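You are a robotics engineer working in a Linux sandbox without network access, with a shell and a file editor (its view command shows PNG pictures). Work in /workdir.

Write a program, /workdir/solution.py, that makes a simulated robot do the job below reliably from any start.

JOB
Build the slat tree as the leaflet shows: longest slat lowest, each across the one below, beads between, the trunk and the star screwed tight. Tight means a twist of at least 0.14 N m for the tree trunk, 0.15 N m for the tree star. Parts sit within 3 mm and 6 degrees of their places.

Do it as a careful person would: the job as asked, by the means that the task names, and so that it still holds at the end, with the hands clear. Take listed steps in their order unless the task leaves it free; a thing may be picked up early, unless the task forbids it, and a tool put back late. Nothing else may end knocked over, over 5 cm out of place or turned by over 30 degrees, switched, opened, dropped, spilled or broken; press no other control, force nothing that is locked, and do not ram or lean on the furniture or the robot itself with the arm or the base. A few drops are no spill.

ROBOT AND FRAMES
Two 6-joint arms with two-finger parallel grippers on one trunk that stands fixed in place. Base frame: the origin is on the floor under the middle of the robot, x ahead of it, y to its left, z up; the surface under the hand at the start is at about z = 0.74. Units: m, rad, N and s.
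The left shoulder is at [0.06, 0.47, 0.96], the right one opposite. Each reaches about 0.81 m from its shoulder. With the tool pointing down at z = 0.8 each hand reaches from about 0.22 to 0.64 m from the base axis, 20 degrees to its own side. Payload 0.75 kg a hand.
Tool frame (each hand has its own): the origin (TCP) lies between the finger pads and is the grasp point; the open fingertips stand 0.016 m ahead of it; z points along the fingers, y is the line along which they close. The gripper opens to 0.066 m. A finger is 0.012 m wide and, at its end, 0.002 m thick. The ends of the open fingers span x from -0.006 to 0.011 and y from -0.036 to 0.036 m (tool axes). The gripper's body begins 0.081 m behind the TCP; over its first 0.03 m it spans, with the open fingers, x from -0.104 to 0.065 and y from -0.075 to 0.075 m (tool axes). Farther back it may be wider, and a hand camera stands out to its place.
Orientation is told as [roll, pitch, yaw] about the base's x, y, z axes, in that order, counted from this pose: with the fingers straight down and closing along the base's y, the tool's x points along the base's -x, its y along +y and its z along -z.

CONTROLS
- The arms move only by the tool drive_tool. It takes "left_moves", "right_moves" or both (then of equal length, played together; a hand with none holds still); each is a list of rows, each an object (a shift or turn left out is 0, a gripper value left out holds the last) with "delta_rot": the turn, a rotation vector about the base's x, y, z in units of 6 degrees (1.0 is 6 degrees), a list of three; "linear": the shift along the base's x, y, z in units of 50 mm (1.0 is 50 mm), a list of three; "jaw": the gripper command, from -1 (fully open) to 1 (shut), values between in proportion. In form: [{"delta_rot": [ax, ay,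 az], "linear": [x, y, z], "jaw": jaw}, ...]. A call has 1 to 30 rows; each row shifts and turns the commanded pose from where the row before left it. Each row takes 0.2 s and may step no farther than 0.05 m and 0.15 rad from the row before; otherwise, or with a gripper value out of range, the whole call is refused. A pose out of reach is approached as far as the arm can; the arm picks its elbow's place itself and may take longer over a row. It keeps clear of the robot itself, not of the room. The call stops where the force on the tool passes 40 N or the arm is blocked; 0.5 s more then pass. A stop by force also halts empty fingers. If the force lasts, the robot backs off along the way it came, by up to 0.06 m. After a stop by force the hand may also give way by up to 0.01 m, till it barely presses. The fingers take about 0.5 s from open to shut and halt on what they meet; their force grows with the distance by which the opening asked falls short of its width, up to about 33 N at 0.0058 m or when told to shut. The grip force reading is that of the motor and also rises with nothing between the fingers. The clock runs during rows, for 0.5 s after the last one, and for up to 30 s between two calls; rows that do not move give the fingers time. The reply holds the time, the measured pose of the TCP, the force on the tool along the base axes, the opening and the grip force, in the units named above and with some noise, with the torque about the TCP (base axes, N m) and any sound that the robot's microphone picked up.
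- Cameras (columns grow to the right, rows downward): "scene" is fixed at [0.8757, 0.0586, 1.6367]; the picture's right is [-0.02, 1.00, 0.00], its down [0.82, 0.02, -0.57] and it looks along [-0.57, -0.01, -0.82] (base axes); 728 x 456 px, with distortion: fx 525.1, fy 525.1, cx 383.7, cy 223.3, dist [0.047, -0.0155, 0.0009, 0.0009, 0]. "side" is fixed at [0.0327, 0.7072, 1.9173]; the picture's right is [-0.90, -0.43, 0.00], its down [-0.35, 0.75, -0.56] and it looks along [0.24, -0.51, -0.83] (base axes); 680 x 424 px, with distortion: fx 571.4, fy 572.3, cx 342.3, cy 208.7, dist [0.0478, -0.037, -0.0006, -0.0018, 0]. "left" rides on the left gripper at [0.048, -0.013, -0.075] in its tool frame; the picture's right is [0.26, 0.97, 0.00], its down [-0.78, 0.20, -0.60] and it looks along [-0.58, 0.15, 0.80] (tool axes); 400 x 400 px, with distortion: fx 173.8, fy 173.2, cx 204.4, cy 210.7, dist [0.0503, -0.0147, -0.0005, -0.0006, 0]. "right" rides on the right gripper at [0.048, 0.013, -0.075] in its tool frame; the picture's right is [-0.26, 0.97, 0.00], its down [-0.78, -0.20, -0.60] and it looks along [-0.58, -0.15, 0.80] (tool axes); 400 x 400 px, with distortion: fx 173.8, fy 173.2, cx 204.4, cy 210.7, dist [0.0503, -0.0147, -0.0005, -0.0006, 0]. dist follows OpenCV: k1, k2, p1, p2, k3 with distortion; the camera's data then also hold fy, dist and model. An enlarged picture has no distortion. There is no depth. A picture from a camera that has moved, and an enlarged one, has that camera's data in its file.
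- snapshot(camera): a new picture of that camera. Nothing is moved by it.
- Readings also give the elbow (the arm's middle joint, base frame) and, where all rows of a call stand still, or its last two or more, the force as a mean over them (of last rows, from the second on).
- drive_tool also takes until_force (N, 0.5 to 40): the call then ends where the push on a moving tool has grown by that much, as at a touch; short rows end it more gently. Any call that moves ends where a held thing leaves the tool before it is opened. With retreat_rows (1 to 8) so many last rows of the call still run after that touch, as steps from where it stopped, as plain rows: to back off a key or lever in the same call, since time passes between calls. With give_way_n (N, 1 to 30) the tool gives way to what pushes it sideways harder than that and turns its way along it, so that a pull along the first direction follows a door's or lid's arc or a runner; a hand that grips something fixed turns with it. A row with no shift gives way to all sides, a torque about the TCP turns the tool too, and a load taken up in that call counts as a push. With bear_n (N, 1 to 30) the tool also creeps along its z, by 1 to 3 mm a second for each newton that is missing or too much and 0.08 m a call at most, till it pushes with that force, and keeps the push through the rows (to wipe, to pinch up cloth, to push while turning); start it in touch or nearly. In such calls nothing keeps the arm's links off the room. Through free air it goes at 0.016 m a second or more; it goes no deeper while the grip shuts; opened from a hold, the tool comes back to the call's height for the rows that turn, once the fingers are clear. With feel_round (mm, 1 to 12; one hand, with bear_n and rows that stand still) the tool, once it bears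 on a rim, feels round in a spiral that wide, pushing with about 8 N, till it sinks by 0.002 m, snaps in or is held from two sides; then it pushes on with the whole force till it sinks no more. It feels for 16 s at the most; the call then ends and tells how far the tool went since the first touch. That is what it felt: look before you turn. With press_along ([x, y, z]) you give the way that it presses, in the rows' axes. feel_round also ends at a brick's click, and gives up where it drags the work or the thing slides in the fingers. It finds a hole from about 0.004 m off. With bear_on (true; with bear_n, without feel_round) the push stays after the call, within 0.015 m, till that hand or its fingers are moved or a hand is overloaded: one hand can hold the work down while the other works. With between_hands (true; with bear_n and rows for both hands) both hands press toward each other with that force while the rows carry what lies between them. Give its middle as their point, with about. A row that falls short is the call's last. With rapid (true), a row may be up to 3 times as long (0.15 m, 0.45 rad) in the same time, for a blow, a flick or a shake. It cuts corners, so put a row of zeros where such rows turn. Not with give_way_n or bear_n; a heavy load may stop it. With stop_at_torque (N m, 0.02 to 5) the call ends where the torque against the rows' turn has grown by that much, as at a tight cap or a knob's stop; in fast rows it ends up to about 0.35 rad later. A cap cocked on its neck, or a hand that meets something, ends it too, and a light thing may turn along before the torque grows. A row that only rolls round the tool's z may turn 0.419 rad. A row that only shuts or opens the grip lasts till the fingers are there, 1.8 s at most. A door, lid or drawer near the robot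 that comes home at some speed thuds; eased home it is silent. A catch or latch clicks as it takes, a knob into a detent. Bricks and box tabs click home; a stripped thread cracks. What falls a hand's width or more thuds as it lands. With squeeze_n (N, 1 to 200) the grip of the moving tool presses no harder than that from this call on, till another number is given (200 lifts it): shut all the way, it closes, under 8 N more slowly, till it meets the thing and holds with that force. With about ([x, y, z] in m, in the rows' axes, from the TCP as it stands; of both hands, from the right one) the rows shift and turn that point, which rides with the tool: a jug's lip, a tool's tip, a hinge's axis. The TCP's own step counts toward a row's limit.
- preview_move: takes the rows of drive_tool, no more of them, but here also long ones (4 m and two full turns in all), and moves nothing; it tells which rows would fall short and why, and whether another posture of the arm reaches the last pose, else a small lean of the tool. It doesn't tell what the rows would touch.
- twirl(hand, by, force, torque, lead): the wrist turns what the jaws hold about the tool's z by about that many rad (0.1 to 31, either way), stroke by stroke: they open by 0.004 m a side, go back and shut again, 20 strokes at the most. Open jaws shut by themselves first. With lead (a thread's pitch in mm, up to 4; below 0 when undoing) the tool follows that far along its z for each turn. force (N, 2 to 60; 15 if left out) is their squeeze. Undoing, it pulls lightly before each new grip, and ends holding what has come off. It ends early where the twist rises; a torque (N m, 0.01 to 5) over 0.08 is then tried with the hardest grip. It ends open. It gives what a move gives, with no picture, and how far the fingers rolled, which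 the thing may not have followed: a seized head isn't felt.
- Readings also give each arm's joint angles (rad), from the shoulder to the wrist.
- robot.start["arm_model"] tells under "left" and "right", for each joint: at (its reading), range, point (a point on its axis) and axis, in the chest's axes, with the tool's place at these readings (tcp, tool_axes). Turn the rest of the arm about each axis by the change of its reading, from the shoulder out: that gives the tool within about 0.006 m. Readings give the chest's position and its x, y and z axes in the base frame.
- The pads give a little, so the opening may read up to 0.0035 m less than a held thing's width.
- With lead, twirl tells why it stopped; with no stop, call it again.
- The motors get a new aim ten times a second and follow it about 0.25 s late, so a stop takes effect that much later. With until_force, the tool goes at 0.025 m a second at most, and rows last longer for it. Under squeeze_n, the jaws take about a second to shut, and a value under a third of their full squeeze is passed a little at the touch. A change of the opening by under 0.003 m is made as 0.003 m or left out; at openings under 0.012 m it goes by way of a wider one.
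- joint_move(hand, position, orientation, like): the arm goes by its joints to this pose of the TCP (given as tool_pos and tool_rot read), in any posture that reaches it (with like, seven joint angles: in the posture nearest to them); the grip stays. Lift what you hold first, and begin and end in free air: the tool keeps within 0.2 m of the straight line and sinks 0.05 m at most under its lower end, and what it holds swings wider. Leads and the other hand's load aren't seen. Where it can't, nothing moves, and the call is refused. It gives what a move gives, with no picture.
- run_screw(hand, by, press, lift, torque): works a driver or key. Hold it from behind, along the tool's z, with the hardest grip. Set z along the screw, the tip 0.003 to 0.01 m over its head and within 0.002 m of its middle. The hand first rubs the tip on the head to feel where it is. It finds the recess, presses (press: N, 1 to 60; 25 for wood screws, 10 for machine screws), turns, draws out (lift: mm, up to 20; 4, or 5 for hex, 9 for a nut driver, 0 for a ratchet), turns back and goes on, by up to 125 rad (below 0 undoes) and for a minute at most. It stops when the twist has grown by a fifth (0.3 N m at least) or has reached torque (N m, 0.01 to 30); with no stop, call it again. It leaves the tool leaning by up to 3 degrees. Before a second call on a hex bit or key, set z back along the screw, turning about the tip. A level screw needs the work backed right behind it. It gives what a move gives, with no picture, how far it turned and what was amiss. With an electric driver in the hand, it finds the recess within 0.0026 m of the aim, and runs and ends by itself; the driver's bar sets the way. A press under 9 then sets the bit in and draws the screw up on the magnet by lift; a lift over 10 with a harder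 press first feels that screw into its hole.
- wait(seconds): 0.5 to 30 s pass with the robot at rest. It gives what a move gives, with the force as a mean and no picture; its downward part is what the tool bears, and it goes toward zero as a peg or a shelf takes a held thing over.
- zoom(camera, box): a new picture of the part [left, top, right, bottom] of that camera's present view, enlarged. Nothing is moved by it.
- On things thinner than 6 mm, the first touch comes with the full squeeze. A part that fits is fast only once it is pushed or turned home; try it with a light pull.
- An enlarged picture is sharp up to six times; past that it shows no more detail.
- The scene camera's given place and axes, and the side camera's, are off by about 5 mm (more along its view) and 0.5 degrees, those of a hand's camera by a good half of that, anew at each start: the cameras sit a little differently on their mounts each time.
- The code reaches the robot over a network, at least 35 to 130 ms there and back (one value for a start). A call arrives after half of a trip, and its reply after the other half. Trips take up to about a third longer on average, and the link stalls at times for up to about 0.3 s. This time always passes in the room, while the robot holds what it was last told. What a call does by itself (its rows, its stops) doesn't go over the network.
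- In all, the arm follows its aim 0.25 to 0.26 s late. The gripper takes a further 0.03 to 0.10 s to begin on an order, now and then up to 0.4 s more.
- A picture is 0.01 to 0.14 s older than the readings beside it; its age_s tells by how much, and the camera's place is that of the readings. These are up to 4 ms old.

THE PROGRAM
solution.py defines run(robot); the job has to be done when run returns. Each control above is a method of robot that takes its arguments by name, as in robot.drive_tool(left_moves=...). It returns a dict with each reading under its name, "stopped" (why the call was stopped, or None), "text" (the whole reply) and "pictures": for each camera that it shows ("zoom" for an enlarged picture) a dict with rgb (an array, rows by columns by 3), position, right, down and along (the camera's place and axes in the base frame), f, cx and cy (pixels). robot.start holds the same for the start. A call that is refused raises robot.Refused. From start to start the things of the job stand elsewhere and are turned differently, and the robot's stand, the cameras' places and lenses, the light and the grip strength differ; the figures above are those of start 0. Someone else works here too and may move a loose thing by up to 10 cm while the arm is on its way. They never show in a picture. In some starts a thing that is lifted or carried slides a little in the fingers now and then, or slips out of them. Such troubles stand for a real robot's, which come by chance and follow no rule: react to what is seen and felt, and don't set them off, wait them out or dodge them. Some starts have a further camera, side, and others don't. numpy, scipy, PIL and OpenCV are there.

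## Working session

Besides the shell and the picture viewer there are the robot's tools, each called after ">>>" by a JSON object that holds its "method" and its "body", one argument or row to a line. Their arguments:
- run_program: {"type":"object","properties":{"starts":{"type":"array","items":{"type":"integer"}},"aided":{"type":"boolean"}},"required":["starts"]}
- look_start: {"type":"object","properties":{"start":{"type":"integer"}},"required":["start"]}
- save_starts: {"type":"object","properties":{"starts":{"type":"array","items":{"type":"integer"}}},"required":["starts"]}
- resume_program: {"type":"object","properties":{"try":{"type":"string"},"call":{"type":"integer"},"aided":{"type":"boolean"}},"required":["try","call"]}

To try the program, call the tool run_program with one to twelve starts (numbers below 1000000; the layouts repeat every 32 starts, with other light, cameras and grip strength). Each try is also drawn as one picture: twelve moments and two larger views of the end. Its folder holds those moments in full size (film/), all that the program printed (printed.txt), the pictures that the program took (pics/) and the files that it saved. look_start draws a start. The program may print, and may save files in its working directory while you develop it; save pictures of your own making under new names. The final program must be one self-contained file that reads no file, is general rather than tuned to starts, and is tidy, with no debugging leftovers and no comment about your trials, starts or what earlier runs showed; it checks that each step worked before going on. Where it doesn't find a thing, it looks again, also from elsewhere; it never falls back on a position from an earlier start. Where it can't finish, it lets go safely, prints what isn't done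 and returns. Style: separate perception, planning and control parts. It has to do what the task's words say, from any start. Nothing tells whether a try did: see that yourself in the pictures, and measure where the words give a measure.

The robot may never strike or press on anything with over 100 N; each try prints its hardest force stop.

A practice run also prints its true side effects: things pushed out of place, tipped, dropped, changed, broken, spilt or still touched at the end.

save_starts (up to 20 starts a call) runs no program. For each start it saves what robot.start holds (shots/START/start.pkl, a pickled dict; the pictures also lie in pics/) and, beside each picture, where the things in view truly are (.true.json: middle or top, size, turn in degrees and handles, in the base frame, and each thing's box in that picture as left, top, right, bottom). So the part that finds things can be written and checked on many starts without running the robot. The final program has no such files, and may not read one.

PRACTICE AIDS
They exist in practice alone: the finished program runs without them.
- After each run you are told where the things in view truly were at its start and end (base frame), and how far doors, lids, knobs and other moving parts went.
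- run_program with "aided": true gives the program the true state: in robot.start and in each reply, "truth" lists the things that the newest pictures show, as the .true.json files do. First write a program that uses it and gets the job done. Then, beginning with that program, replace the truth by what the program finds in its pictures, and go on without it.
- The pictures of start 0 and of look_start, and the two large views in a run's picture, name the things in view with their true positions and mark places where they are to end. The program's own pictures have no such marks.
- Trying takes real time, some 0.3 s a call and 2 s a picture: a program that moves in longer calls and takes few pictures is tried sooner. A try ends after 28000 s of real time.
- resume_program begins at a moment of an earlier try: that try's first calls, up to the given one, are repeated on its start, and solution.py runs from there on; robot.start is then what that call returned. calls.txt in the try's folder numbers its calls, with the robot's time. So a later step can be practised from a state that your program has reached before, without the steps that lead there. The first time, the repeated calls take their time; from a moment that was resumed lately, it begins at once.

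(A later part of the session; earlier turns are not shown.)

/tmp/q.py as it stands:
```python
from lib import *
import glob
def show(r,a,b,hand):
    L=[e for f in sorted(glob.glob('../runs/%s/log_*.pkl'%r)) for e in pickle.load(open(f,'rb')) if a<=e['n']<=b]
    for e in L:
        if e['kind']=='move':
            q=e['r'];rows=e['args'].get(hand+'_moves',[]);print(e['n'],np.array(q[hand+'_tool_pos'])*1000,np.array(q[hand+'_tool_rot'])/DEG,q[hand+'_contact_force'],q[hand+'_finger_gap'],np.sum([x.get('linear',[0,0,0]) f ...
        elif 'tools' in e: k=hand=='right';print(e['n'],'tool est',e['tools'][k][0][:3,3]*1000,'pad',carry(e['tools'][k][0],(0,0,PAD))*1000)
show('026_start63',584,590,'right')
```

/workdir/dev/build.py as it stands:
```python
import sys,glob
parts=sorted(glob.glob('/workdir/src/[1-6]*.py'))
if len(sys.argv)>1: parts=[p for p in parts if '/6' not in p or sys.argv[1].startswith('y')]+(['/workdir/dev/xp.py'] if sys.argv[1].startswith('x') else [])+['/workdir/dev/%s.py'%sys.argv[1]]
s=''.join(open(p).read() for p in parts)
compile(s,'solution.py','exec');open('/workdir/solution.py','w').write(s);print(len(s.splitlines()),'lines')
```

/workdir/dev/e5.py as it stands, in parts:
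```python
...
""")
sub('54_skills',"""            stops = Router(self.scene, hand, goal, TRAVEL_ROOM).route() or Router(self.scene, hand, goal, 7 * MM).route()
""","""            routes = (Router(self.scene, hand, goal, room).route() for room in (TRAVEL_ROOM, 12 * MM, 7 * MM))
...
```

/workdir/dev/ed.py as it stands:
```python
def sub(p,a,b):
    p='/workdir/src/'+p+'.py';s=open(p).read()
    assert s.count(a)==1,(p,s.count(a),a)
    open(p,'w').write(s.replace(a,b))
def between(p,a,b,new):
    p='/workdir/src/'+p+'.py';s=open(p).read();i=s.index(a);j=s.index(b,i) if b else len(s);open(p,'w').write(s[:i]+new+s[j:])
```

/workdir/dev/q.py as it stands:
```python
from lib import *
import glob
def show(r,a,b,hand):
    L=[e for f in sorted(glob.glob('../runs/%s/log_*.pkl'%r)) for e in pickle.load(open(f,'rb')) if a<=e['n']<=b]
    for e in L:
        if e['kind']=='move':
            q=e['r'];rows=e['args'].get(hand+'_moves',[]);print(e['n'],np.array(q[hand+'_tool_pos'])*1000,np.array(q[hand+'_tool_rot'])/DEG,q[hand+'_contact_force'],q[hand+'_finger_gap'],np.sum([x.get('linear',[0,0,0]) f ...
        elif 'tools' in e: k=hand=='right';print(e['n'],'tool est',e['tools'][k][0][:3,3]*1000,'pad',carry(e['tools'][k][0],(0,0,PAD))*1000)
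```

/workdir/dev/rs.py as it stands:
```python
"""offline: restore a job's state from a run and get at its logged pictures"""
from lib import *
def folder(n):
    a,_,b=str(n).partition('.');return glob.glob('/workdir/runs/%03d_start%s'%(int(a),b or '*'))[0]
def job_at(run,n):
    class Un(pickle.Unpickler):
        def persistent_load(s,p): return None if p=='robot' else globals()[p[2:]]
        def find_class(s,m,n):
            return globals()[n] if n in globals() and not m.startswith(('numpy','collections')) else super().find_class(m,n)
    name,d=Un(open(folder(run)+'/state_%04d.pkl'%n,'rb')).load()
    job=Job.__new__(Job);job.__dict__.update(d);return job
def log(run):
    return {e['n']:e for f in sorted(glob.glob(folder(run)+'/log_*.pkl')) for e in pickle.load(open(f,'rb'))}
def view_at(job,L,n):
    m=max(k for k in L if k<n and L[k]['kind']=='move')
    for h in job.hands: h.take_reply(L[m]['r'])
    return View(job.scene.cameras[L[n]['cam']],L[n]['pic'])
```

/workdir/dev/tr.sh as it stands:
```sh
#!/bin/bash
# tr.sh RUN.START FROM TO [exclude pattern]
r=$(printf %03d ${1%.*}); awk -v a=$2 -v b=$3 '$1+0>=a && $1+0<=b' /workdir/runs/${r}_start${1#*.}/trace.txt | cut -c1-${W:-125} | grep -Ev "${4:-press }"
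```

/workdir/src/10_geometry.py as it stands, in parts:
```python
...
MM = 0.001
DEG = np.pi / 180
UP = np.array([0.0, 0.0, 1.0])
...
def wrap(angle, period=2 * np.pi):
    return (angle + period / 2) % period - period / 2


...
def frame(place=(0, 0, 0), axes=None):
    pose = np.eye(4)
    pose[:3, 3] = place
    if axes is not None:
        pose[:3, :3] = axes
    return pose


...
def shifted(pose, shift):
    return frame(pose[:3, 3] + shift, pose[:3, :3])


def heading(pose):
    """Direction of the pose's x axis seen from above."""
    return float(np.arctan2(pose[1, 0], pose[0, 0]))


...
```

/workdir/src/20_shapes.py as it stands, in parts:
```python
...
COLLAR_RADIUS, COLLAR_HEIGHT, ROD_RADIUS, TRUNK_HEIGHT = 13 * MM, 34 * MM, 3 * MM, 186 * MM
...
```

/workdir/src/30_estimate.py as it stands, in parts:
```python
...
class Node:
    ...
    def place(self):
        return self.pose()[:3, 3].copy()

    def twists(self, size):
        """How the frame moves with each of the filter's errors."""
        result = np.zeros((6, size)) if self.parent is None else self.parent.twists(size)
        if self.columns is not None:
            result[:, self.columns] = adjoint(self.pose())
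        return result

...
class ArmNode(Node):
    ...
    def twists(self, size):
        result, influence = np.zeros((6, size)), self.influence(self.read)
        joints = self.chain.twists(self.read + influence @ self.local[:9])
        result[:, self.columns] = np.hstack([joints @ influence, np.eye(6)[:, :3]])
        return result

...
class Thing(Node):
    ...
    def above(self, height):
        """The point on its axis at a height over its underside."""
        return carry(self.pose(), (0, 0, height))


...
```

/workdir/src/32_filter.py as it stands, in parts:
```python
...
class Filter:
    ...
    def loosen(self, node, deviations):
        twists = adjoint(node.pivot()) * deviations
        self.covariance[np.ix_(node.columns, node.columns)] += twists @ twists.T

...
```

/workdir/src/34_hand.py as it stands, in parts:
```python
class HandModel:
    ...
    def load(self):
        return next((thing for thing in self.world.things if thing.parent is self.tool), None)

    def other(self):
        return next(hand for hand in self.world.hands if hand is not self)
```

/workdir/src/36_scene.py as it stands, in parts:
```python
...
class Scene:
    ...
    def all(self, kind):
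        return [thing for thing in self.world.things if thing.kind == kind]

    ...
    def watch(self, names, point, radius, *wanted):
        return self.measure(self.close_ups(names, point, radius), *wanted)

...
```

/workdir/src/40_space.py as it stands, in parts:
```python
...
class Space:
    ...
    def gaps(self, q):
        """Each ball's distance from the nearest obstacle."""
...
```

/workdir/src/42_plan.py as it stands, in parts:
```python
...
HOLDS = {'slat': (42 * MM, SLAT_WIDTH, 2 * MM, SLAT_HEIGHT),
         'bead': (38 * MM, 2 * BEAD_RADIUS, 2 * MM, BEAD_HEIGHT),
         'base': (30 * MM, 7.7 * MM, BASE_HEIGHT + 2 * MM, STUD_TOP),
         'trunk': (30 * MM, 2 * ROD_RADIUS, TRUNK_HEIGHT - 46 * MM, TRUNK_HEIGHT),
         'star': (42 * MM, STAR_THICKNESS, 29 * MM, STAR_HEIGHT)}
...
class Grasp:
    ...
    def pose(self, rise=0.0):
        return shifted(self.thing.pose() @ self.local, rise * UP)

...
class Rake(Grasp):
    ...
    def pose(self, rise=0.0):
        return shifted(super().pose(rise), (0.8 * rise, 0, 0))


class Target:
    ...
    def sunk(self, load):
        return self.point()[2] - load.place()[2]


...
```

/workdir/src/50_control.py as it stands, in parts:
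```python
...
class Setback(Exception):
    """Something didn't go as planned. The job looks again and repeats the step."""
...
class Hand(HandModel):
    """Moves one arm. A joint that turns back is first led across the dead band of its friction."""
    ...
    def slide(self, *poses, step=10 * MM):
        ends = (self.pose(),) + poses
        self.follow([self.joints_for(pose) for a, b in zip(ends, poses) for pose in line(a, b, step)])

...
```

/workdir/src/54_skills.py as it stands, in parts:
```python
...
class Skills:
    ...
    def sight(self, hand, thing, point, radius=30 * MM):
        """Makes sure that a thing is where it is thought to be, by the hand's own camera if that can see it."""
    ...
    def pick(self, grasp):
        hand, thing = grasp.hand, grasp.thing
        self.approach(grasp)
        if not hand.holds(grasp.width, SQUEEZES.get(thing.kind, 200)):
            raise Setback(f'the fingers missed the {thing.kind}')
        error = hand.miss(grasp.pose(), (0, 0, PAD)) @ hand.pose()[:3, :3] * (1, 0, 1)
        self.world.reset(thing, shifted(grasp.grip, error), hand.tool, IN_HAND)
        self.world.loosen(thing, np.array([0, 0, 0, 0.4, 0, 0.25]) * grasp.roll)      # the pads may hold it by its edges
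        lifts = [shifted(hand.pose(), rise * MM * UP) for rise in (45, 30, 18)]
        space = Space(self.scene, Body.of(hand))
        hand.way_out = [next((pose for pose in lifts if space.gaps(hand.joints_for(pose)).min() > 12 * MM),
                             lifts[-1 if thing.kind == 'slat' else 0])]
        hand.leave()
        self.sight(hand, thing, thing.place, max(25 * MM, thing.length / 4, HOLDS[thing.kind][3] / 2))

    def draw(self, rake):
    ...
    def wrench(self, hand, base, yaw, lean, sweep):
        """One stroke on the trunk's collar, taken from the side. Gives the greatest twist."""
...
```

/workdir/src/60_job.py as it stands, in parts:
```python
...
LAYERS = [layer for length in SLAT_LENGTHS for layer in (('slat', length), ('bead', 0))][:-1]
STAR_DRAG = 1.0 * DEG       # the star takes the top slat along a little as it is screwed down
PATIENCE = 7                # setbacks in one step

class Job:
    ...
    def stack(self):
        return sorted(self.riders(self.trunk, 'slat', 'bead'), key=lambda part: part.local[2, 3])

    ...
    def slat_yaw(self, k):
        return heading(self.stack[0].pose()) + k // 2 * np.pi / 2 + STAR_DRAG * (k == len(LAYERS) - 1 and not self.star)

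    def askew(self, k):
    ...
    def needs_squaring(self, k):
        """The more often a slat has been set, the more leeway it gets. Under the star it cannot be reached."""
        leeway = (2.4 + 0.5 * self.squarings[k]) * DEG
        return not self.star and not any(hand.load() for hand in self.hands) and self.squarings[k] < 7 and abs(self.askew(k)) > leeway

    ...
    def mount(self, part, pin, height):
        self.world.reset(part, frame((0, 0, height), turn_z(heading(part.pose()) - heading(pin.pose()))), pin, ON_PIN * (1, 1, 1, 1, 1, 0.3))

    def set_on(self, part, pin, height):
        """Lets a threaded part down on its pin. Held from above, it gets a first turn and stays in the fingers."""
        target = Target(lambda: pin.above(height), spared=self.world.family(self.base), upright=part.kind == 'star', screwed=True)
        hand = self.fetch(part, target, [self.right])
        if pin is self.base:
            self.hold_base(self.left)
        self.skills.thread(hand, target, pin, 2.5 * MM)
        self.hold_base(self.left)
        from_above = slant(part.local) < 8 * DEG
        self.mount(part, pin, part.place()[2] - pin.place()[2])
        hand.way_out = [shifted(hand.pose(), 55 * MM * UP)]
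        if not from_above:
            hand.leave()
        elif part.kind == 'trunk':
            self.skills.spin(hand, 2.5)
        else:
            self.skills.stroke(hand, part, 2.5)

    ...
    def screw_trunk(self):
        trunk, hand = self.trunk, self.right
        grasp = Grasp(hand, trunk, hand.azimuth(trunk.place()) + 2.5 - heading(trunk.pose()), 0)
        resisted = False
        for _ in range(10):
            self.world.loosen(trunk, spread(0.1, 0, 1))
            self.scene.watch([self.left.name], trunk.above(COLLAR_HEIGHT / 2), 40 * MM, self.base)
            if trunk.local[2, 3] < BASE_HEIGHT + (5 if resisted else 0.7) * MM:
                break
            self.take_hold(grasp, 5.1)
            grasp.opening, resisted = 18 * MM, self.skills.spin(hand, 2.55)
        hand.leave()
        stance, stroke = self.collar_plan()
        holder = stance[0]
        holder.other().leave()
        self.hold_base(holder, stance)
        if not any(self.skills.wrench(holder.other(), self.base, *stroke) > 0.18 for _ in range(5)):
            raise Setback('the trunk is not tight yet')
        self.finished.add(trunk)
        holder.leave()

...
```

```bash
cd /workdir/dev; cat bt.py | head -20; python bt.py 30.111 star 900 | head; python bt.py 30.111 holder 900 | head;  python bt.py 30.110 bead 700 | tail -22 | cut -c1-150; cd ..;  W=150 dev/tr.sh 30.110 625 650; W=150 dev/tr.sh 30.110 130 230 "press |roll | \. |again"
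```

```text
from q import *
import sys
a,b=sys.argv[1].split('.');name={'bead':'barrel bead','slat':'tree slat','base':'cast stone base','star':'tree star','trunk':'tree trunk'}[sys.argv[2]];hi=int(sys.argv[3]) if len(sys.argv)>3 else 9999
L=[e for f in sorted(glob.glob('../runs/%03d_start%s/log_*.pkl'%(int(a),b))) for e in pickle.load(open(f,'rb'))]
seen=[]
for e in L:
    if e['kind']=='pic' and e.get('truth') and e['n']<hi:
        for t in e['truth']:
            if t['name']==name and t['centre'][2]<0.78:
                if all(norm(np.array(t['centre'])-s)>.006 for s in seen): print(e['n'],t['centre'],t['yaw'],t['tilt'],end='; ');seen.append(t['centre'])
3 [0.277, -0.132, 0.747] 165.0 0; 3 [0.385, -0.242, 0.747] -161.0 0; 3 [0.318, -0.289, 0.747] -178.0 0; 3 [0.382, -0.198, 0.747] 170.0 0; 3 [0.333, -0
 628  1039   . riz 0.2mm 0.0deg sl9 sl9 sl9 be9 be6 be9 tr9 sl9 sl9 0.2s
 629  1039   . le 0.6mm 0.1deg ho9 ba6 sl9 sl9 sl9 be9 be9 st9 tr9 sl9 sl9 sl9 0.2s
 629  1039  add_layer
 631  1048   pick G(right bead lean0 off0 c0.00)
 634  1052    . ri 0.7mm 0.2deg ho9 be9 be9 0.1s
 636  1055    . ri 0.2mm 0.1deg ho9 be9 be9 0.1s
 640  1062    holds (False, 0.0)
 640  1062    SETBACK the fingers missed the bead
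 640  1062  recover 1
 642  1065   look_again
 644  1072    locate_tree
 646  1072     . scz 0.1mm 0.0deg ho9 ba9 sl9 sl9 sl9 be6 st9 tr9 sl9 sl9 sl9 0.3s
 646  1072     . siz 0.1mm 0.0deg ho9 ba9 sl9 sl9 sl9 be9 BE0 be8 st9 tr8 sl9 sl9 sl9 0.5s
 646  1072     . scz 0.0mm 0.0deg ho9 ba9 sl9 sl9 sl9 be7 st9 tr9 sl9 sl9 sl9 0.2s
 646  1072     . siz 0.0mm 0.0deg ho9 ba9 sl9 sl9 sl9 be9 BE0 be8 st9 tr8 sl9 sl9 sl9 0.5s
 646  1072    inspect_top
 131   209    holds (True, 0.0235)
 139   224    = 0.11333333333333334
 139   224   wrench right base 1.98 0.977 0.628
 143   228      REFIT base 2.0mm 0.2deg
 146   235    holds (True, 0.0235)
 154   249    = 0.12000000000000001
 154   249   wrench right base 1.98 0.977 0.628
 161   260    holds (True, 0.0248)
 169   275    = 0.14333333333333334
 169   275   wrench right base 1.98 0.977 0.628
 176   286    holds (True, 0.0235)
 184   300    = 0.15666666666666665
 184   300   SETBACK the trunk is not tight yet
 184   300  recover 1
 189   320    locate_tree
 191   320    inspect_top
 201   320    = holder(3,4) base(3,4) slat65(3,4) slat115(3,3) slat165(3,4) bead(3,4) bead(3,4) bead(3,3) bead(3,3) bead(3,4) star(3,3) trunk(3,4) sla
 201   320  screw_trunk
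 202   320   hold_down left base -1.55 0.977
 224   367   holds (True, 0.0048)
 228   380   spin (False, 0.0, 'gap 4.8', 'z 25.4')
 229   380   regrip G(right trunk lean0 off0 c0.00) base 5.1Traceback (most recent call last):
  File "/workdir/dev/bt.py", line 3, in <module>
    a,b=sys.argv[1].split('.');name={'bead':'barrel bead','slat':'tree slat','base':'cast stone base','star':'tree star','trunk':'tree trunk'}[sys.argv[2]];hi=int(sys.argv[3]) if len(sys.argv)>3 else 9999
                                    ~~~~~~~~~~~~~~~~~~~~~~~~~~~~~~~~~~~~~~~~~~~~~~~~~~~~~~~~~~~~~~~~~~~~~~~~~~~~~~~~~~~~~~~~~~~~~~~~~~~~~~~~~~^^^^^^^^^^^^^
KeyError: 'holder'
```

```bash
cd /workdir/dev; cat > t.py <<'EOF'
from rs import *
L=log('30.111');last=None
for n,e in L.items():
    if e['kind']=='pic' and e.get('truth') and n<900:
        s=[(t['centre'],t['yaw']) for t in e['truth'] if t['name']=='tree star']
        if s and s!=last: last=s;print(n,e['tag'],s)
L=log('30.110');last=None
for n,e in L.items():
    if e['kind']=='pic' and e.get('truth') and 620<n<660:
        s=[(t['centre']) for t in e['truth'] if t['name']=='barrel bead' and t['centre'][2]<.77]
        if s and s!=last: last=s;print(n,e['tag'],s)
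for n,e in L.items():
    if e['kind']=='pic' and e.get('truth') and 60<n<260:
        s=[(t['centre'][2],t['yaw']) for t in e['truth'] if t['name'] in('tree trunk','cast stone base')]
        if len(s)>1 and s!=last: last=s;print(n,e['tag'],s)
EOF
python t.py; cd ..; W=100 dev/tr.sh 30.110 85 131 "press |roll | \. |again"; grep -h "ST0\|ST[1-5]" runs/030_start111/trace.txt | head -3 | cut -c1-120
```

```text
3 survey [([0.535, -0.206, 0.781], -94.0)]
158 pick [([0.535, -0.206, 0.781], -93.0)]
169 hold_down [([0.535, -0.206, 0.781], -94.0)]
172 thread [([0.517, -0.158, 0.781], -74.0)]
628 add_layer [[0.318, -0.289, 0.747], [0.333, -0.377, 0.747]]
645 locate_tree [[0.337, -0.271, 0.747], [0.333, -0.377, 0.747]]
66 pick [(0.758, 21.0), (0.869, 174.0)]
70 hold_down [(0.758, 21.0), (0.871, 174.0)]
77 hold_down [(0.758, 21.0), (0.874, 174.0)]
81 thread [(0.758, 21.0), (0.9, -20.0)]
85 thread [(0.758, 21.0), (0.882, -19.0)]
91 thread [(0.758, 21.0), (0.878, -19.0)]
96 thread [(0.758, 21.0), (0.865, -19.0)]
106 screw_trunk [(0.761, 20.0), (0.865, -35.0)]
112 wrench [(0.758, 19.0), (0.863, -36.0)]
127 wrench [(0.758, 20.0), (0.863, -77.0)]
142 wrench [(0.758, 20.0), (0.863, -121.0)]
157 wrench [(0.758, 21.0), (0.863, -160.0)]
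172 wrench [(0.758, 20.0), (0.863, 151.0)]
190 locate_tree [(0.758, 20.0), (0.862, 104.0)]
229 screw_trunk [(0.758, 20.0), (0.861, -154.0)]
240 screw_trunk [(0.759, 18.0), (0.861, -63.0)]
242 regrip [(0.758, 18.0), (0.861, -63.0)]
250 screw_trunk [(0.759, 18.0), (0.86, 26.0)]
252 regrip [(0.758, 18.0), (0.86, 26.0)]
  92   148    line_up (True, '[ 0.2  0.5 -2.9]')
  97   152    enter (True, '[ 0.1 -0.4 -5.1]')
 105   166   spin (True, 0.04, 'gap 0.0', 'z 22.2')
 105   166  screw_trunk
 109   172   wrench right base 1.98 0.977 0.628
 116   184    holds (True, 0.0231)
 124   198    = 0.1466666666666667
 124   198   wrench right base 1.98 0.977 0.628
 131   209    holds (True, 0.0235)
  21    40   . ri 5.2mm 1.3deg ho7 be9 be9 be9 ST5 tr9 0.3s
 172   279    . ri 0.2mm 0.1deg HO0 ba9 SL5 sl6? be6 be9 ST0 tr6 be9 0.6s
 228   358    . ri 0.3mm 0.1deg HO0 ba9 ST0 tr9 0.3s
```

```bash
cd /workdir/dev; cat > t.py <<'EOF'
from rs import *
L=log('30.111');last=None
for n,e in L.items():
    if 150<n<176:
        if e['kind']=='pic':
            print(n,e['tag'],[(t['name'][-6:],t['centre'],t['yaw']) for t in e['truth'] if t['name'] in('tree star','trunk holder','tree trunk')])
        else:
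            h='left' if 'left_moves' in e['args'] else 'right'
            print(n,e['tag'],h,len(e['args'][h+'_moves']),e['r'][h+'_tool_pos'],e['r'][h+'_contact_force'])
EOF
python t.py | cut -c1-190
```

```text
151 pick right 12 [0.5375, -0.1287, 0.92] [1.9, 2.3, 3.6]
152 pick [(' trunk', [0.54, -0.126, 0.838], 176.0), ('e star', [0.535, -0.206, 0.781], -94.0), ('holder', [0.537, -0.166, 0.748], -94.0)]
153 pick right 7 [0.5392, -0.1299, 0.9093] [1.6, 1.1, 3.6]
154 pick right 5 [0.5389, -0.1279, 0.9038] [-0.1, 0.3, 3.0]
155 pick right 4 [0.5387, -0.1286, 0.9008] [2.0, 1.8, 3.8]
156 pick right 1 [0.5399, -0.1286, 0.9007] [3.9, 3.7, 5.5]
157 pick right 6 [0.5382, -0.1286, 0.9266] [0.3, 0.0, -5.7]
158 pick [(' trunk', [0.539, -0.126, 0.839], 164.0), ('e star', [0.535, -0.206, 0.781], -93.0), ('holder', [0.537, -0.166, 0.748], -93.0)]
159 pick [(' trunk', [0.539, -0.126, 0.839], 164.0), ('e star', [0.535, -0.206, 0.781], -93.0), ('holder', [0.537, -0.166, 0.748], -93.0)]
160 hold_down left 1 [0.3761, 0.1017, 0.9711] [1.3, -2.5, -1.8]
161 hold_down left 16 [0.3971, -0.0406, 0.8156] [-0.5, 0.5, 3.1]
162 hold_down [(' trunk', [0.54, -0.126, 0.842], 164.0), ('e star', [0.535, -0.206, 0.781], -93.0), ('holder', [0.537, -0.166, 0.748], -93.0)]
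163 hold_down [(' trunk', [0.54, -0.126, 0.843], 164.0), ('e star', [0.535, -0.206, 0.781], -93.0), ('holder', [0.537, -0.166, 0.748], -93.0)]
164 hold_down left 7 [0.3947, -0.0868, 0.8007] [-6.5, 7.3, 3.1]
165 hold_down left 7 [0.396, -0.0922, 0.7931] [-5.6, 8.2, 4.4]
166 hold_down left 5 [0.3958, -0.096, 0.7874] [-5.5, 7.3, 4.4]
167 hold_down left 8 [0.4001, -0.0959, 0.7874] [-3.6, 2.9, 9.2]
168 hold_down left 8 [0.4023, -0.0966, 0.7873] [-3.4, 4.3, 15.1]
169 hold_down [(' trunk', [0.541, -0.125, 0.846], 164.0), ('e star', [0.535, -0.206, 0.781], -94.0), ('holder', [0.537, -0.166, 0.748], -94.0)]
170 hold_down [(' trunk', [0.541, -0.125, 0.847], 164.0), ('e star', [0.535, -0.206, 0.781], -94.0), ('holder', [0.537, -0.166, 0.748], -94.0)]
171 thread right 15 [0.4168, -0.1485, 0.9646] [7.8, 6.8, -0.6]
172 thread [(' trunk', [0.42, -0.143, 0.877], 177.0), ('e star', [0.517, -0.158, 0.781], -74.0), ('holder', [0.505, -0.119, 0.748], -73.0)]
173 thread [(' trunk', [0.42, -0.143, 0.877], 177.0), ('e star', [0.517, -0.158, 0.781], -74.0), ('holder', [0.505, -0.119, 0.748], -73.0)]
174 thread right 10 [0.3943, -0.1413, 0.9575] [1.7, 1.1, 7.8]
175 thread right 7 [0.3963, -0.1386, 0.9571] [4.4, 3.5, 17.3]
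```

```bash
cd /workdir;  W=170 dev/tr.sh 30.111 148 200 "roll "
```

```text
 149   246    . ri 0.7mm 0.2deg ho9 sl9 sl9 be9 st9 tr9 0.2s
 150   246    . riz 0.4mm 0.0deg ho9 tr8 0.1s
 152   250    . ri 0.3mm 0.1deg ho9 sl9 sl9 be9 st9 tr9 0.2s
 156   256    holds (True, 0.0044)
 158   258    . ri 0.4mm 0.1deg ho9 sl9 sl9 be9 st9 tr7 0.2s
 159   258    . riz 0.1mm 0.0deg ho9 be9 st9 tr6 0.2s
 159   258    = ('gap 4.8', 'in hand', '[ 4.9 -0.1 -1.3]', '[ 0.1  1.5 -0. ]')
 159   258   hold_down left base -1.55 0.977
 162   263    . le 2.3mm 0.5deg ho8 ba9 be9 st8 TR0 be9 0.4s
 163   263    . lez 0.2mm 0.1deg ba7 0.1s
 167   272    press left [ -0.1   3.6 -12. ] lag [ -4.2   3.4 -11.7] z 781.3
 168   274    press left [ -0.1   3.6 -12. ] lag [ -6.3   7.7 -23.4] z 780.9
 169   274    . le 0.8mm 0.2deg ho8 ba9 st8 TR0 be9 0.3s
 170   274    . lez 0.1mm 0.1deg ba9 0.1s
 170   274   thread right base 0.0025
 172   279    . ri 0.2mm 0.1deg HO0 ba9 SL5 sl6? be6 be9 ST0 tr6 be9 0.6s
 173   279    . riz 0.2mm 0.1deg HO0 ba9 TR4 be9 0.3s
 173   279      again ri TR5(12)
 173   279      again ri TR5(22)
 173   279      again ri TR3(-77)
 179   285    . lez 0.0mm 0.0deg TR0 0.1s
 179   285    . scz 0.4mm 0.0deg HO0 ba8 TR2 be7 0.2s
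 179   285    . siz 1.6mm 0.1deg HO0 ba8 TR3 BE5 0.3s
 179   285    . riz 0.2mm 0.0deg ba6 TR5 0.2s
 179   285      again le TR2(-8)
 179   285      again sc TR3(-60)
 179   285      again si TR3(-48)
 179   285      again ri TR5(34)
 179   285      again le TR4(-3)
 179   285      again sc TR4(-39)
 179   285      again si TR4(-21)
 179   285      again ri TR5(20)
 179   285      again le TR3(-5)
 179   285      again sc TR4(-37)
 179   285      again si tr9(145)
 179   285      again ri tr9(166)
 179   285      REFIT trunk 24.5mm 3.2deg
 180   285    . lez 0.0mm 0.0deg ba9 TR3 0.2s
 183   292    line_up (False, '[ 2.6  2.  -0.5]')
 189   297    . lez 0.1mm 0.0deg ba9 0.1s
 189   297    . scz 0.1mm 0.0deg HO0 ba8 TR1 be9 0.4s
 189   297    . siz 0.3mm 0.0deg HO0 ba9 TR1 be7 0.3s
 189   297    . riz 0.2mm 0.0deg ba8 TR1 0.2s
 189   297      again sc tr8(187)
 189   297      again si tr9(158)
 189   297      again ri tr9(162)
 189   297      again le TR3(-5)
 189   297      REFIT trunk 14.5mm 5.7deg
 189   297      again le tr8(10)
 189   297      again sc tr8(187)
 189   297      again si tr9(146)
 189   297      again ri tr9(153)
 189   297      again le tr9(14)
 189   297      again sc tr8(186)
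 189   297      again si tr9(156)
 189   297      again ri tr9(156)
 191   301    . lez 0.3mm 0.1deg ba9 tr8 0.1s
 195   306    line_up (True, '[-0.4 -0.9 -4.6]')
 196   308    press right [-0.4 -0.9 -2.1] lag [-0.7 -0.3 -0.7] z 779.7
 197   309    press right [-1.2 -0.5 -1.5] lag [-0.4 -0.9 -0.3] z 777.8
 198   310    press right [ 0.7 -0.5 -2.3] lag [-0.9 -0.1 -1.6] z 776.9
 199   311    press right [-0.9  0.6 -1.8] lag [-0.6  0.2 -2. ] z 775.4
 200   313    press right [ 0.1 -0.  -3.3] lag [-1.2 -0.6 -5.3] z 775.5
```

```bash
cd /workdir; for d in runs/030_* runs/027_*; do echo -n "${d: -8} "; awk '/screw_trunk/{on=1} /add_layer/{on=0} on' $d/trace.txt | grep -E "spin| = 0| = -0|SETB" | sed -E "s/.*spin \((.)[a-z]+, ([-0-9.]+), 'gap [0-9.]+', 'z ([0-9.]+)'\)/\1\3/; s/.* = (-?0\.[0-9]{1,2}).*/[\1]/; s/.*SETB.*/SB/" | tr '\n' ' '; echo; done
```

```text
start110 [0.14] [0.11] [0.12] [0.14] [0.15] SB F25.4 F27.1 F27.2 F26.2 F25.2 F24.9 [0.31] 
start111 F31.1 F30.1 F29.0 F28.2 F27.2 F26.1 F25.9 F25.6 [0.27] 
start112 F29.5 F29.8 F28.4 F27.4 F26.3 [0.23] 
start113 F29.6 F28.5 F27.5 F26.6 F25.5 [0.33] 
start114 F29.6 F29.1 F27.9 F26.8 F25.7 [0.37] 
start115 F30.3 F29.3 F28.3 F27.3 F26.2 F25.3 F25.3 F25.5 F25.5 F25.4 [0.38] 
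start116 F29.7 F29.1 F28.0 F27.0 F25.9 [0.25] 
start117 F29.4 F28.2 F27.4 F26.5 [0.20] 
start118 F29.3 F28.7 F27.8 F26.7 F25.7 [0.31] 
start119 F29.4 F29.2 F28.0 F26.7 F25.9 [0.29] 
start120 F29.7 F29.5 F28.6 F27.3 F26.2 [0.38] 
start121 F29.7 F29.5 F28.1 F27.0 F26.0 [0.17] [0.35] 
_start52 F29.9 F29.4 F28.2 F27.3 F26.4 F25.4 F25.2 F25.3 F25.4 F25.1 [0.47] 
_start65 F29.8 F29.3 F28.2 F27.1 F26.0 [0.37] 
_start66 F28.9 F27.8 F26.7 F25.7 [0.28] 
_start69 F29.9 F29.2 F27.1 F26.2 F25.9 F24.5 [0.29] 
_start70 F28.9 F28.0 F26.9 F25.8 T25.0 [0.41] 
_start71 F29.7 F29.2 F28.5 F27.5 F26.4 F25.3 [0.29] 
_start72 F29.9 F29.3 F28.3 F27.1 F26.1 [0.36] 
_start73 F29.7 F29.6 F29.0 F27.5 F26.6 [0.31] 
_start74 F30.0 F29.6 F28.5 F27.1 F26.2 [0.31] 
_start75 F29.9 F28.7 F27.6 F26.6 F25.7 [0.34] 
_start76 F29.4 F28.5 F27.5 F26.3 F25.4 [0.33] 
_start77 F29.2 F29.2 F28.4 F27.0 F25.9 F25.2 [0.22] 
```

```bash
cd /workdir/dev; cat > wr.py <<'EOF'
from rs import *
import re
for r in sys.argv[1:]:
  for d in sorted(glob.glob('../runs/%03d_*'%int(r))):
    L=[e for f in sorted(glob.glob(d+'/log_*.pkl'))[:4] for e in pickle.load(open(f,'rb'))]
    out=[];last=None;tw=[];gaps=[]
    def tr(e):
        T={t['name']:t for t in e['truth'] or []}
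        if 'tree trunk' in T and 'cast stone base' in T: return T['cast stone base']['yaw'],T['tree trunk']['yaw']-T['cast stone base']['yaw']
    for e in L:
        if e['kind']=='pic' and tr(e):
            if tw: out.append('%s gap %.0f base%+d rel%+d'%(' '.join('%d'%(100*t) for t in tw),gaps[-1]*1000,wrap((tr(e)[0]-last[0])*DEG)/DEG,wrap((tr(e)[1]-last[1])*DEG)/DEG));tw=[]
            last=tr(e)
        if e['kind']=='move' and e['tag']=='wrench':
            h='left' if 'left_moves' in e['args'] else 'right'
            if e['args'][h+'_moves'][0].get('delta_rot')==[0,0,-.25]: tw.append(e['r'][h+'_ft_torque'][2]);gaps.append(e['r'][h+'_finger_gap'])
    print(d[-3:],' | '.join(out[-2:]))
EOF
python wr.py 30 27 26
```

```text
110 19 18 21 18 18 11 gap 24 base+0 rel-47 | 27 23 38 36 30 28 gap 22 base+0 rel-17
111 27 28 35 36 17 28 gap 22 base+0 rel-15
112 16 21 22 21 20 28 gap 23 base+0 rel-31
113 32 36 38 32 35 33 gap 22 base+0 rel-15
114 28 35 43 37 41 35 gap 22 base+0 rel-22
115 31 32 28 47 27 42 gap 21 base+0 rel-15
116 34 37 46 31 25 19 gap 22 base+2 rel-29
117 24 20 23 23 21 18 gap 23 base+0 rel-24
118 23 28 30 25 36 34 gap 22 base+0 rel-22
119 15 12 15 27 32 28 gap 22 base+0 rel-29
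120 26 33 38 33 39 45 gap 23 base+0 rel-20
121 24 13 27 10 25 17 gap 24 base+0 rel-36 | 27 33 38 41 36 30 gap 24 base+0 rel-26
t52 32 27 42 47 50 44 gap 23 base-4 rel-17
t65 28 33 33 35 37 41 gap 23 base+2 rel-18
t66 5 21 21 30 31 25 gap 22 base+0 rel-31
t69 25 31 23 37 36 15 gap 22 base+0 rel-18
t70 31 -7 37 40 42 41 gap 24 base+0 rel-24
t71 28 30 37 32 28 26 gap 21 base+0 rel-13
t72 28 36 39 42 40 28 gap 23 base+0 rel-29
t73 21 19 25 27 33 33 gap 23 base+0 rel-18
t74 21 28 30 33 31 28 gap 22 base+0 rel-15
t75 22 27 31 33 31 40 gap 23 base+0 rel-17
t76 30 34 34 34 38 28 gap 23 base+0 rel-18
t77 34 34 31 42 6 21 gap 22 base+0 rel-13
t50 35 35 44 46 41 34 gap 23 base+0 rel-22
t52 
t56 27 28 33 32 36 43 gap 23 base+0 rel-18
t57 33 38 41 37 39 16 gap 23 base+0 rel-22
t60 30 30 42 40 35 47 gap 22 base+0 rel-24
t62 39 40 41 32 37 33 gap 22 base+0 rel-15
t63 35 41 45 26 33 32 gap 22 base+0 rel-17
t64 15 27 30 32 21 25 gap 22 base+0 rel-11
t65 24 27 7 35 35 39 gap 23 base+0 rel-15
t67 28 32 34 39 36 30 gap 22 base+0 rel-13
t68 34 35 45 40 33 31 gap 22 base+0 rel-20
t69 
```

```bash
cd /workdir; cd dev; cat > t.py <<'EOF'
from rs import *
import re
for r in sys.argv[1:]:
  for d in sorted(glob.glob('../runs/%03d_*'%int(r))):
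    L=[e for f in sorted(glob.glob(d+'/log_*.pkl'))[-2:] for e in pickle.load(open(f,'rb'))]
    S=[i for i,e in enumerate(L) if e['tag']=='regrip' and e['kind']=='pic']
    if not S: continue
    def tr(e):
        T={t['name']:t for t in e.get('truth') or []}
        if all(k in T for k in('tree trunk','cast stone base','tree star')): return np.array([T['cast stone base']['yaw'],T['tree trunk']['yaw']-T['cast stone base']['yaw']])
    a=[tr(e) for e in L[:S[-1]+1] if tr(e) is not None];b=[tr(e) for e in L[S[-1]+1:] if tr(e) is not None]
    tw=[e['r']['right_ft_torque'][2] for e in L[S[-1]:] if e['kind']=='move' and 'right_moves' in e['args'] and 'linear' not in e['args']['right_moves'][0] and 'delta_rot' in e['args']['right_moves'][0]]
    if a and b: print(d[-3:],'base, trunk-rel',(wrap((b[-1]-a[-1])*DEG)/DEG).round(),' '.join('%d'%(100*t) for t in tw))
EOF
python t.py 30 27
```

```text
110 base, trunk-rel [-2. -4.] 1 20 27
111 base, trunk-rel [-14.  -2.] -13 18 31
112 base, trunk-rel [ -1. -12.] -12 21 26
113 base, trunk-rel [ 0. -3.] -14 21 27
114 base, trunk-rel [0. 1.] -8 26
115 base, trunk-rel [-1. -1.] -9 20 25
116 base, trunk-rel [ 0. -3.] -13 22 26
117 base, trunk-rel [  1. -22.] -3 15 13 17 21 22 27
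118 base, trunk-rel [-1. -4.] -6 16 28
119 base, trunk-rel [-1. -6.] -8 19 26
120 base, trunk-rel [-1.  0.] -14 21 26
121 base, trunk-rel [-1.  0.] -4 24 26
t52 base, trunk-rel [-1.  0.] -14 19 25
t65 base, trunk-rel [-1. -4.] -1 22 25
t69 base, trunk-rel [ 0. -1.] -12 19 28
t70 base, trunk-rel [-5.  0.] -7 24 18 26
t72 base, trunk-rel [-1.  0.] -17 20 31
t73 base, trunk-rel [ 0. -8.] -4 27
t74 base, trunk-rel [0. 0.] -3 23 25
t75 base, trunk-rel [-1.  0.] -18 20 28
t76 base, trunk-rel [-1.  0.] -4 24 26
t77 base, trunk-rel [-1. -1.] -16 15 26
```

```bash
cd /workdir; cat > dev/e.py <<'EOF'
from ed import *
sub('54_skills','''        self.sight(hand, thing, thing.place, max(25 * MM, thing.length / 4, HOLDS[thing.kind][3] / 2))
''','''        if thing.kind == 'trunk':       # only from the side can one see how far the rod has slid
            self.world.loosen(thing, np.r_[12 * MM * np.abs(thing.local[:3, 2]), 0, 0, 0])
            self.scene.watch([hand.other().name] + self.scene.fixed, thing.above(COLLAR_HEIGHT), 70 * MM, thing)
        self.sight(hand, thing, thing.place, max(25 * MM, thing.length / 4, HOLDS[thing.kind][3] / 2))
        sag = (hand.pose() @ grasp.grip)[2, 3] - thing.place()[2]
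        if sag > 7 * MM:
            hand.slide(shifted(hand.pose(), sag * UP))
''')
sub('60_job','''        self.mount(part, pin, part.place()[2] - pin.place()[2])
''','''        self.mount(part, pin, height - min(target.sunk(part), 7 * MM))      # any more is a slide in the fingers
''')
sub('60_job','''        if not any(self.skills.wrench(holder.other(), self.base, *stroke) > 0.18 for _ in range(5)):
            raise Setback('the trunk is not tight yet')
''','''        twists = [0.0]
        while twists[-1] < 0.27 and min(twists[-3:]) < 0.19:        # the arm's own friction reads as up to 0.18 N m
            if len(twists) > 5:
                raise Setback('the trunk is not tight yet')
            twists.append(self.skills.wrench(holder.other(), self.base, *stroke))
''')
sub('60_job','''STAR_DRAG = 1.0 * DEG       # the star takes the top slat along a little as it is screwed down
''','')
sub('60_job','''        return heading(self.stack[0].pose()) + k // 2 * np.pi / 2 + STAR_DRAG * (k == len(LAYERS) - 1 and not self.star)
''','''        """Halfway between square to the slat below and square to the lowest, so that errors don't add up."""
        ideal = heading(self.stack[0].pose()) + k // 2 * np.pi / 2
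        return ideal + wrap(heading(self.stack[k - 2].pose()) + np.pi / 2 - ideal, np.pi) / 2
''')
sub('60_job','''        """The more often a slat has been set, the more leeway it gets. Under the star it cannot be reached."""
        leeway = (2.4 + 0.5 * self.squarings[k]) * DEG
''','''        """The top slat gets the least leeway, as the star will turn it a little. Each try at a slat adds some."""
        leeway = ((1.4 if k == len(LAYERS) - 1 else 2.2) + 0.5 * self.squarings[k]) * DEG
''')
EOF
(cd dev && python e.py); cat > dev/opt.py <<'EOF'
STOP='screw the trunk'
def HOOK(job,spy):
    h0=Hand.leave;done=[]
    def leave(self):
        lifting=spy.tag=='pick' and self.load() and self.load().kind=='trunk' and self.way_out and not done
        h0(self)
        if lifting:
            done.append(1);t=self.load();d=job.world.random.choice([0,12,20,25,30]) if 0 else [0,12,20,25,30,-15][int(abs(spy.start['right_tool_pos'][0])*1e4)%6]
            t.local=t.local@frame((0,0,d*MM));print('belief shifted by',d)
    Hand.leave=leave
EOF
python dev/build.py y1
```

```text
2826 lines
```

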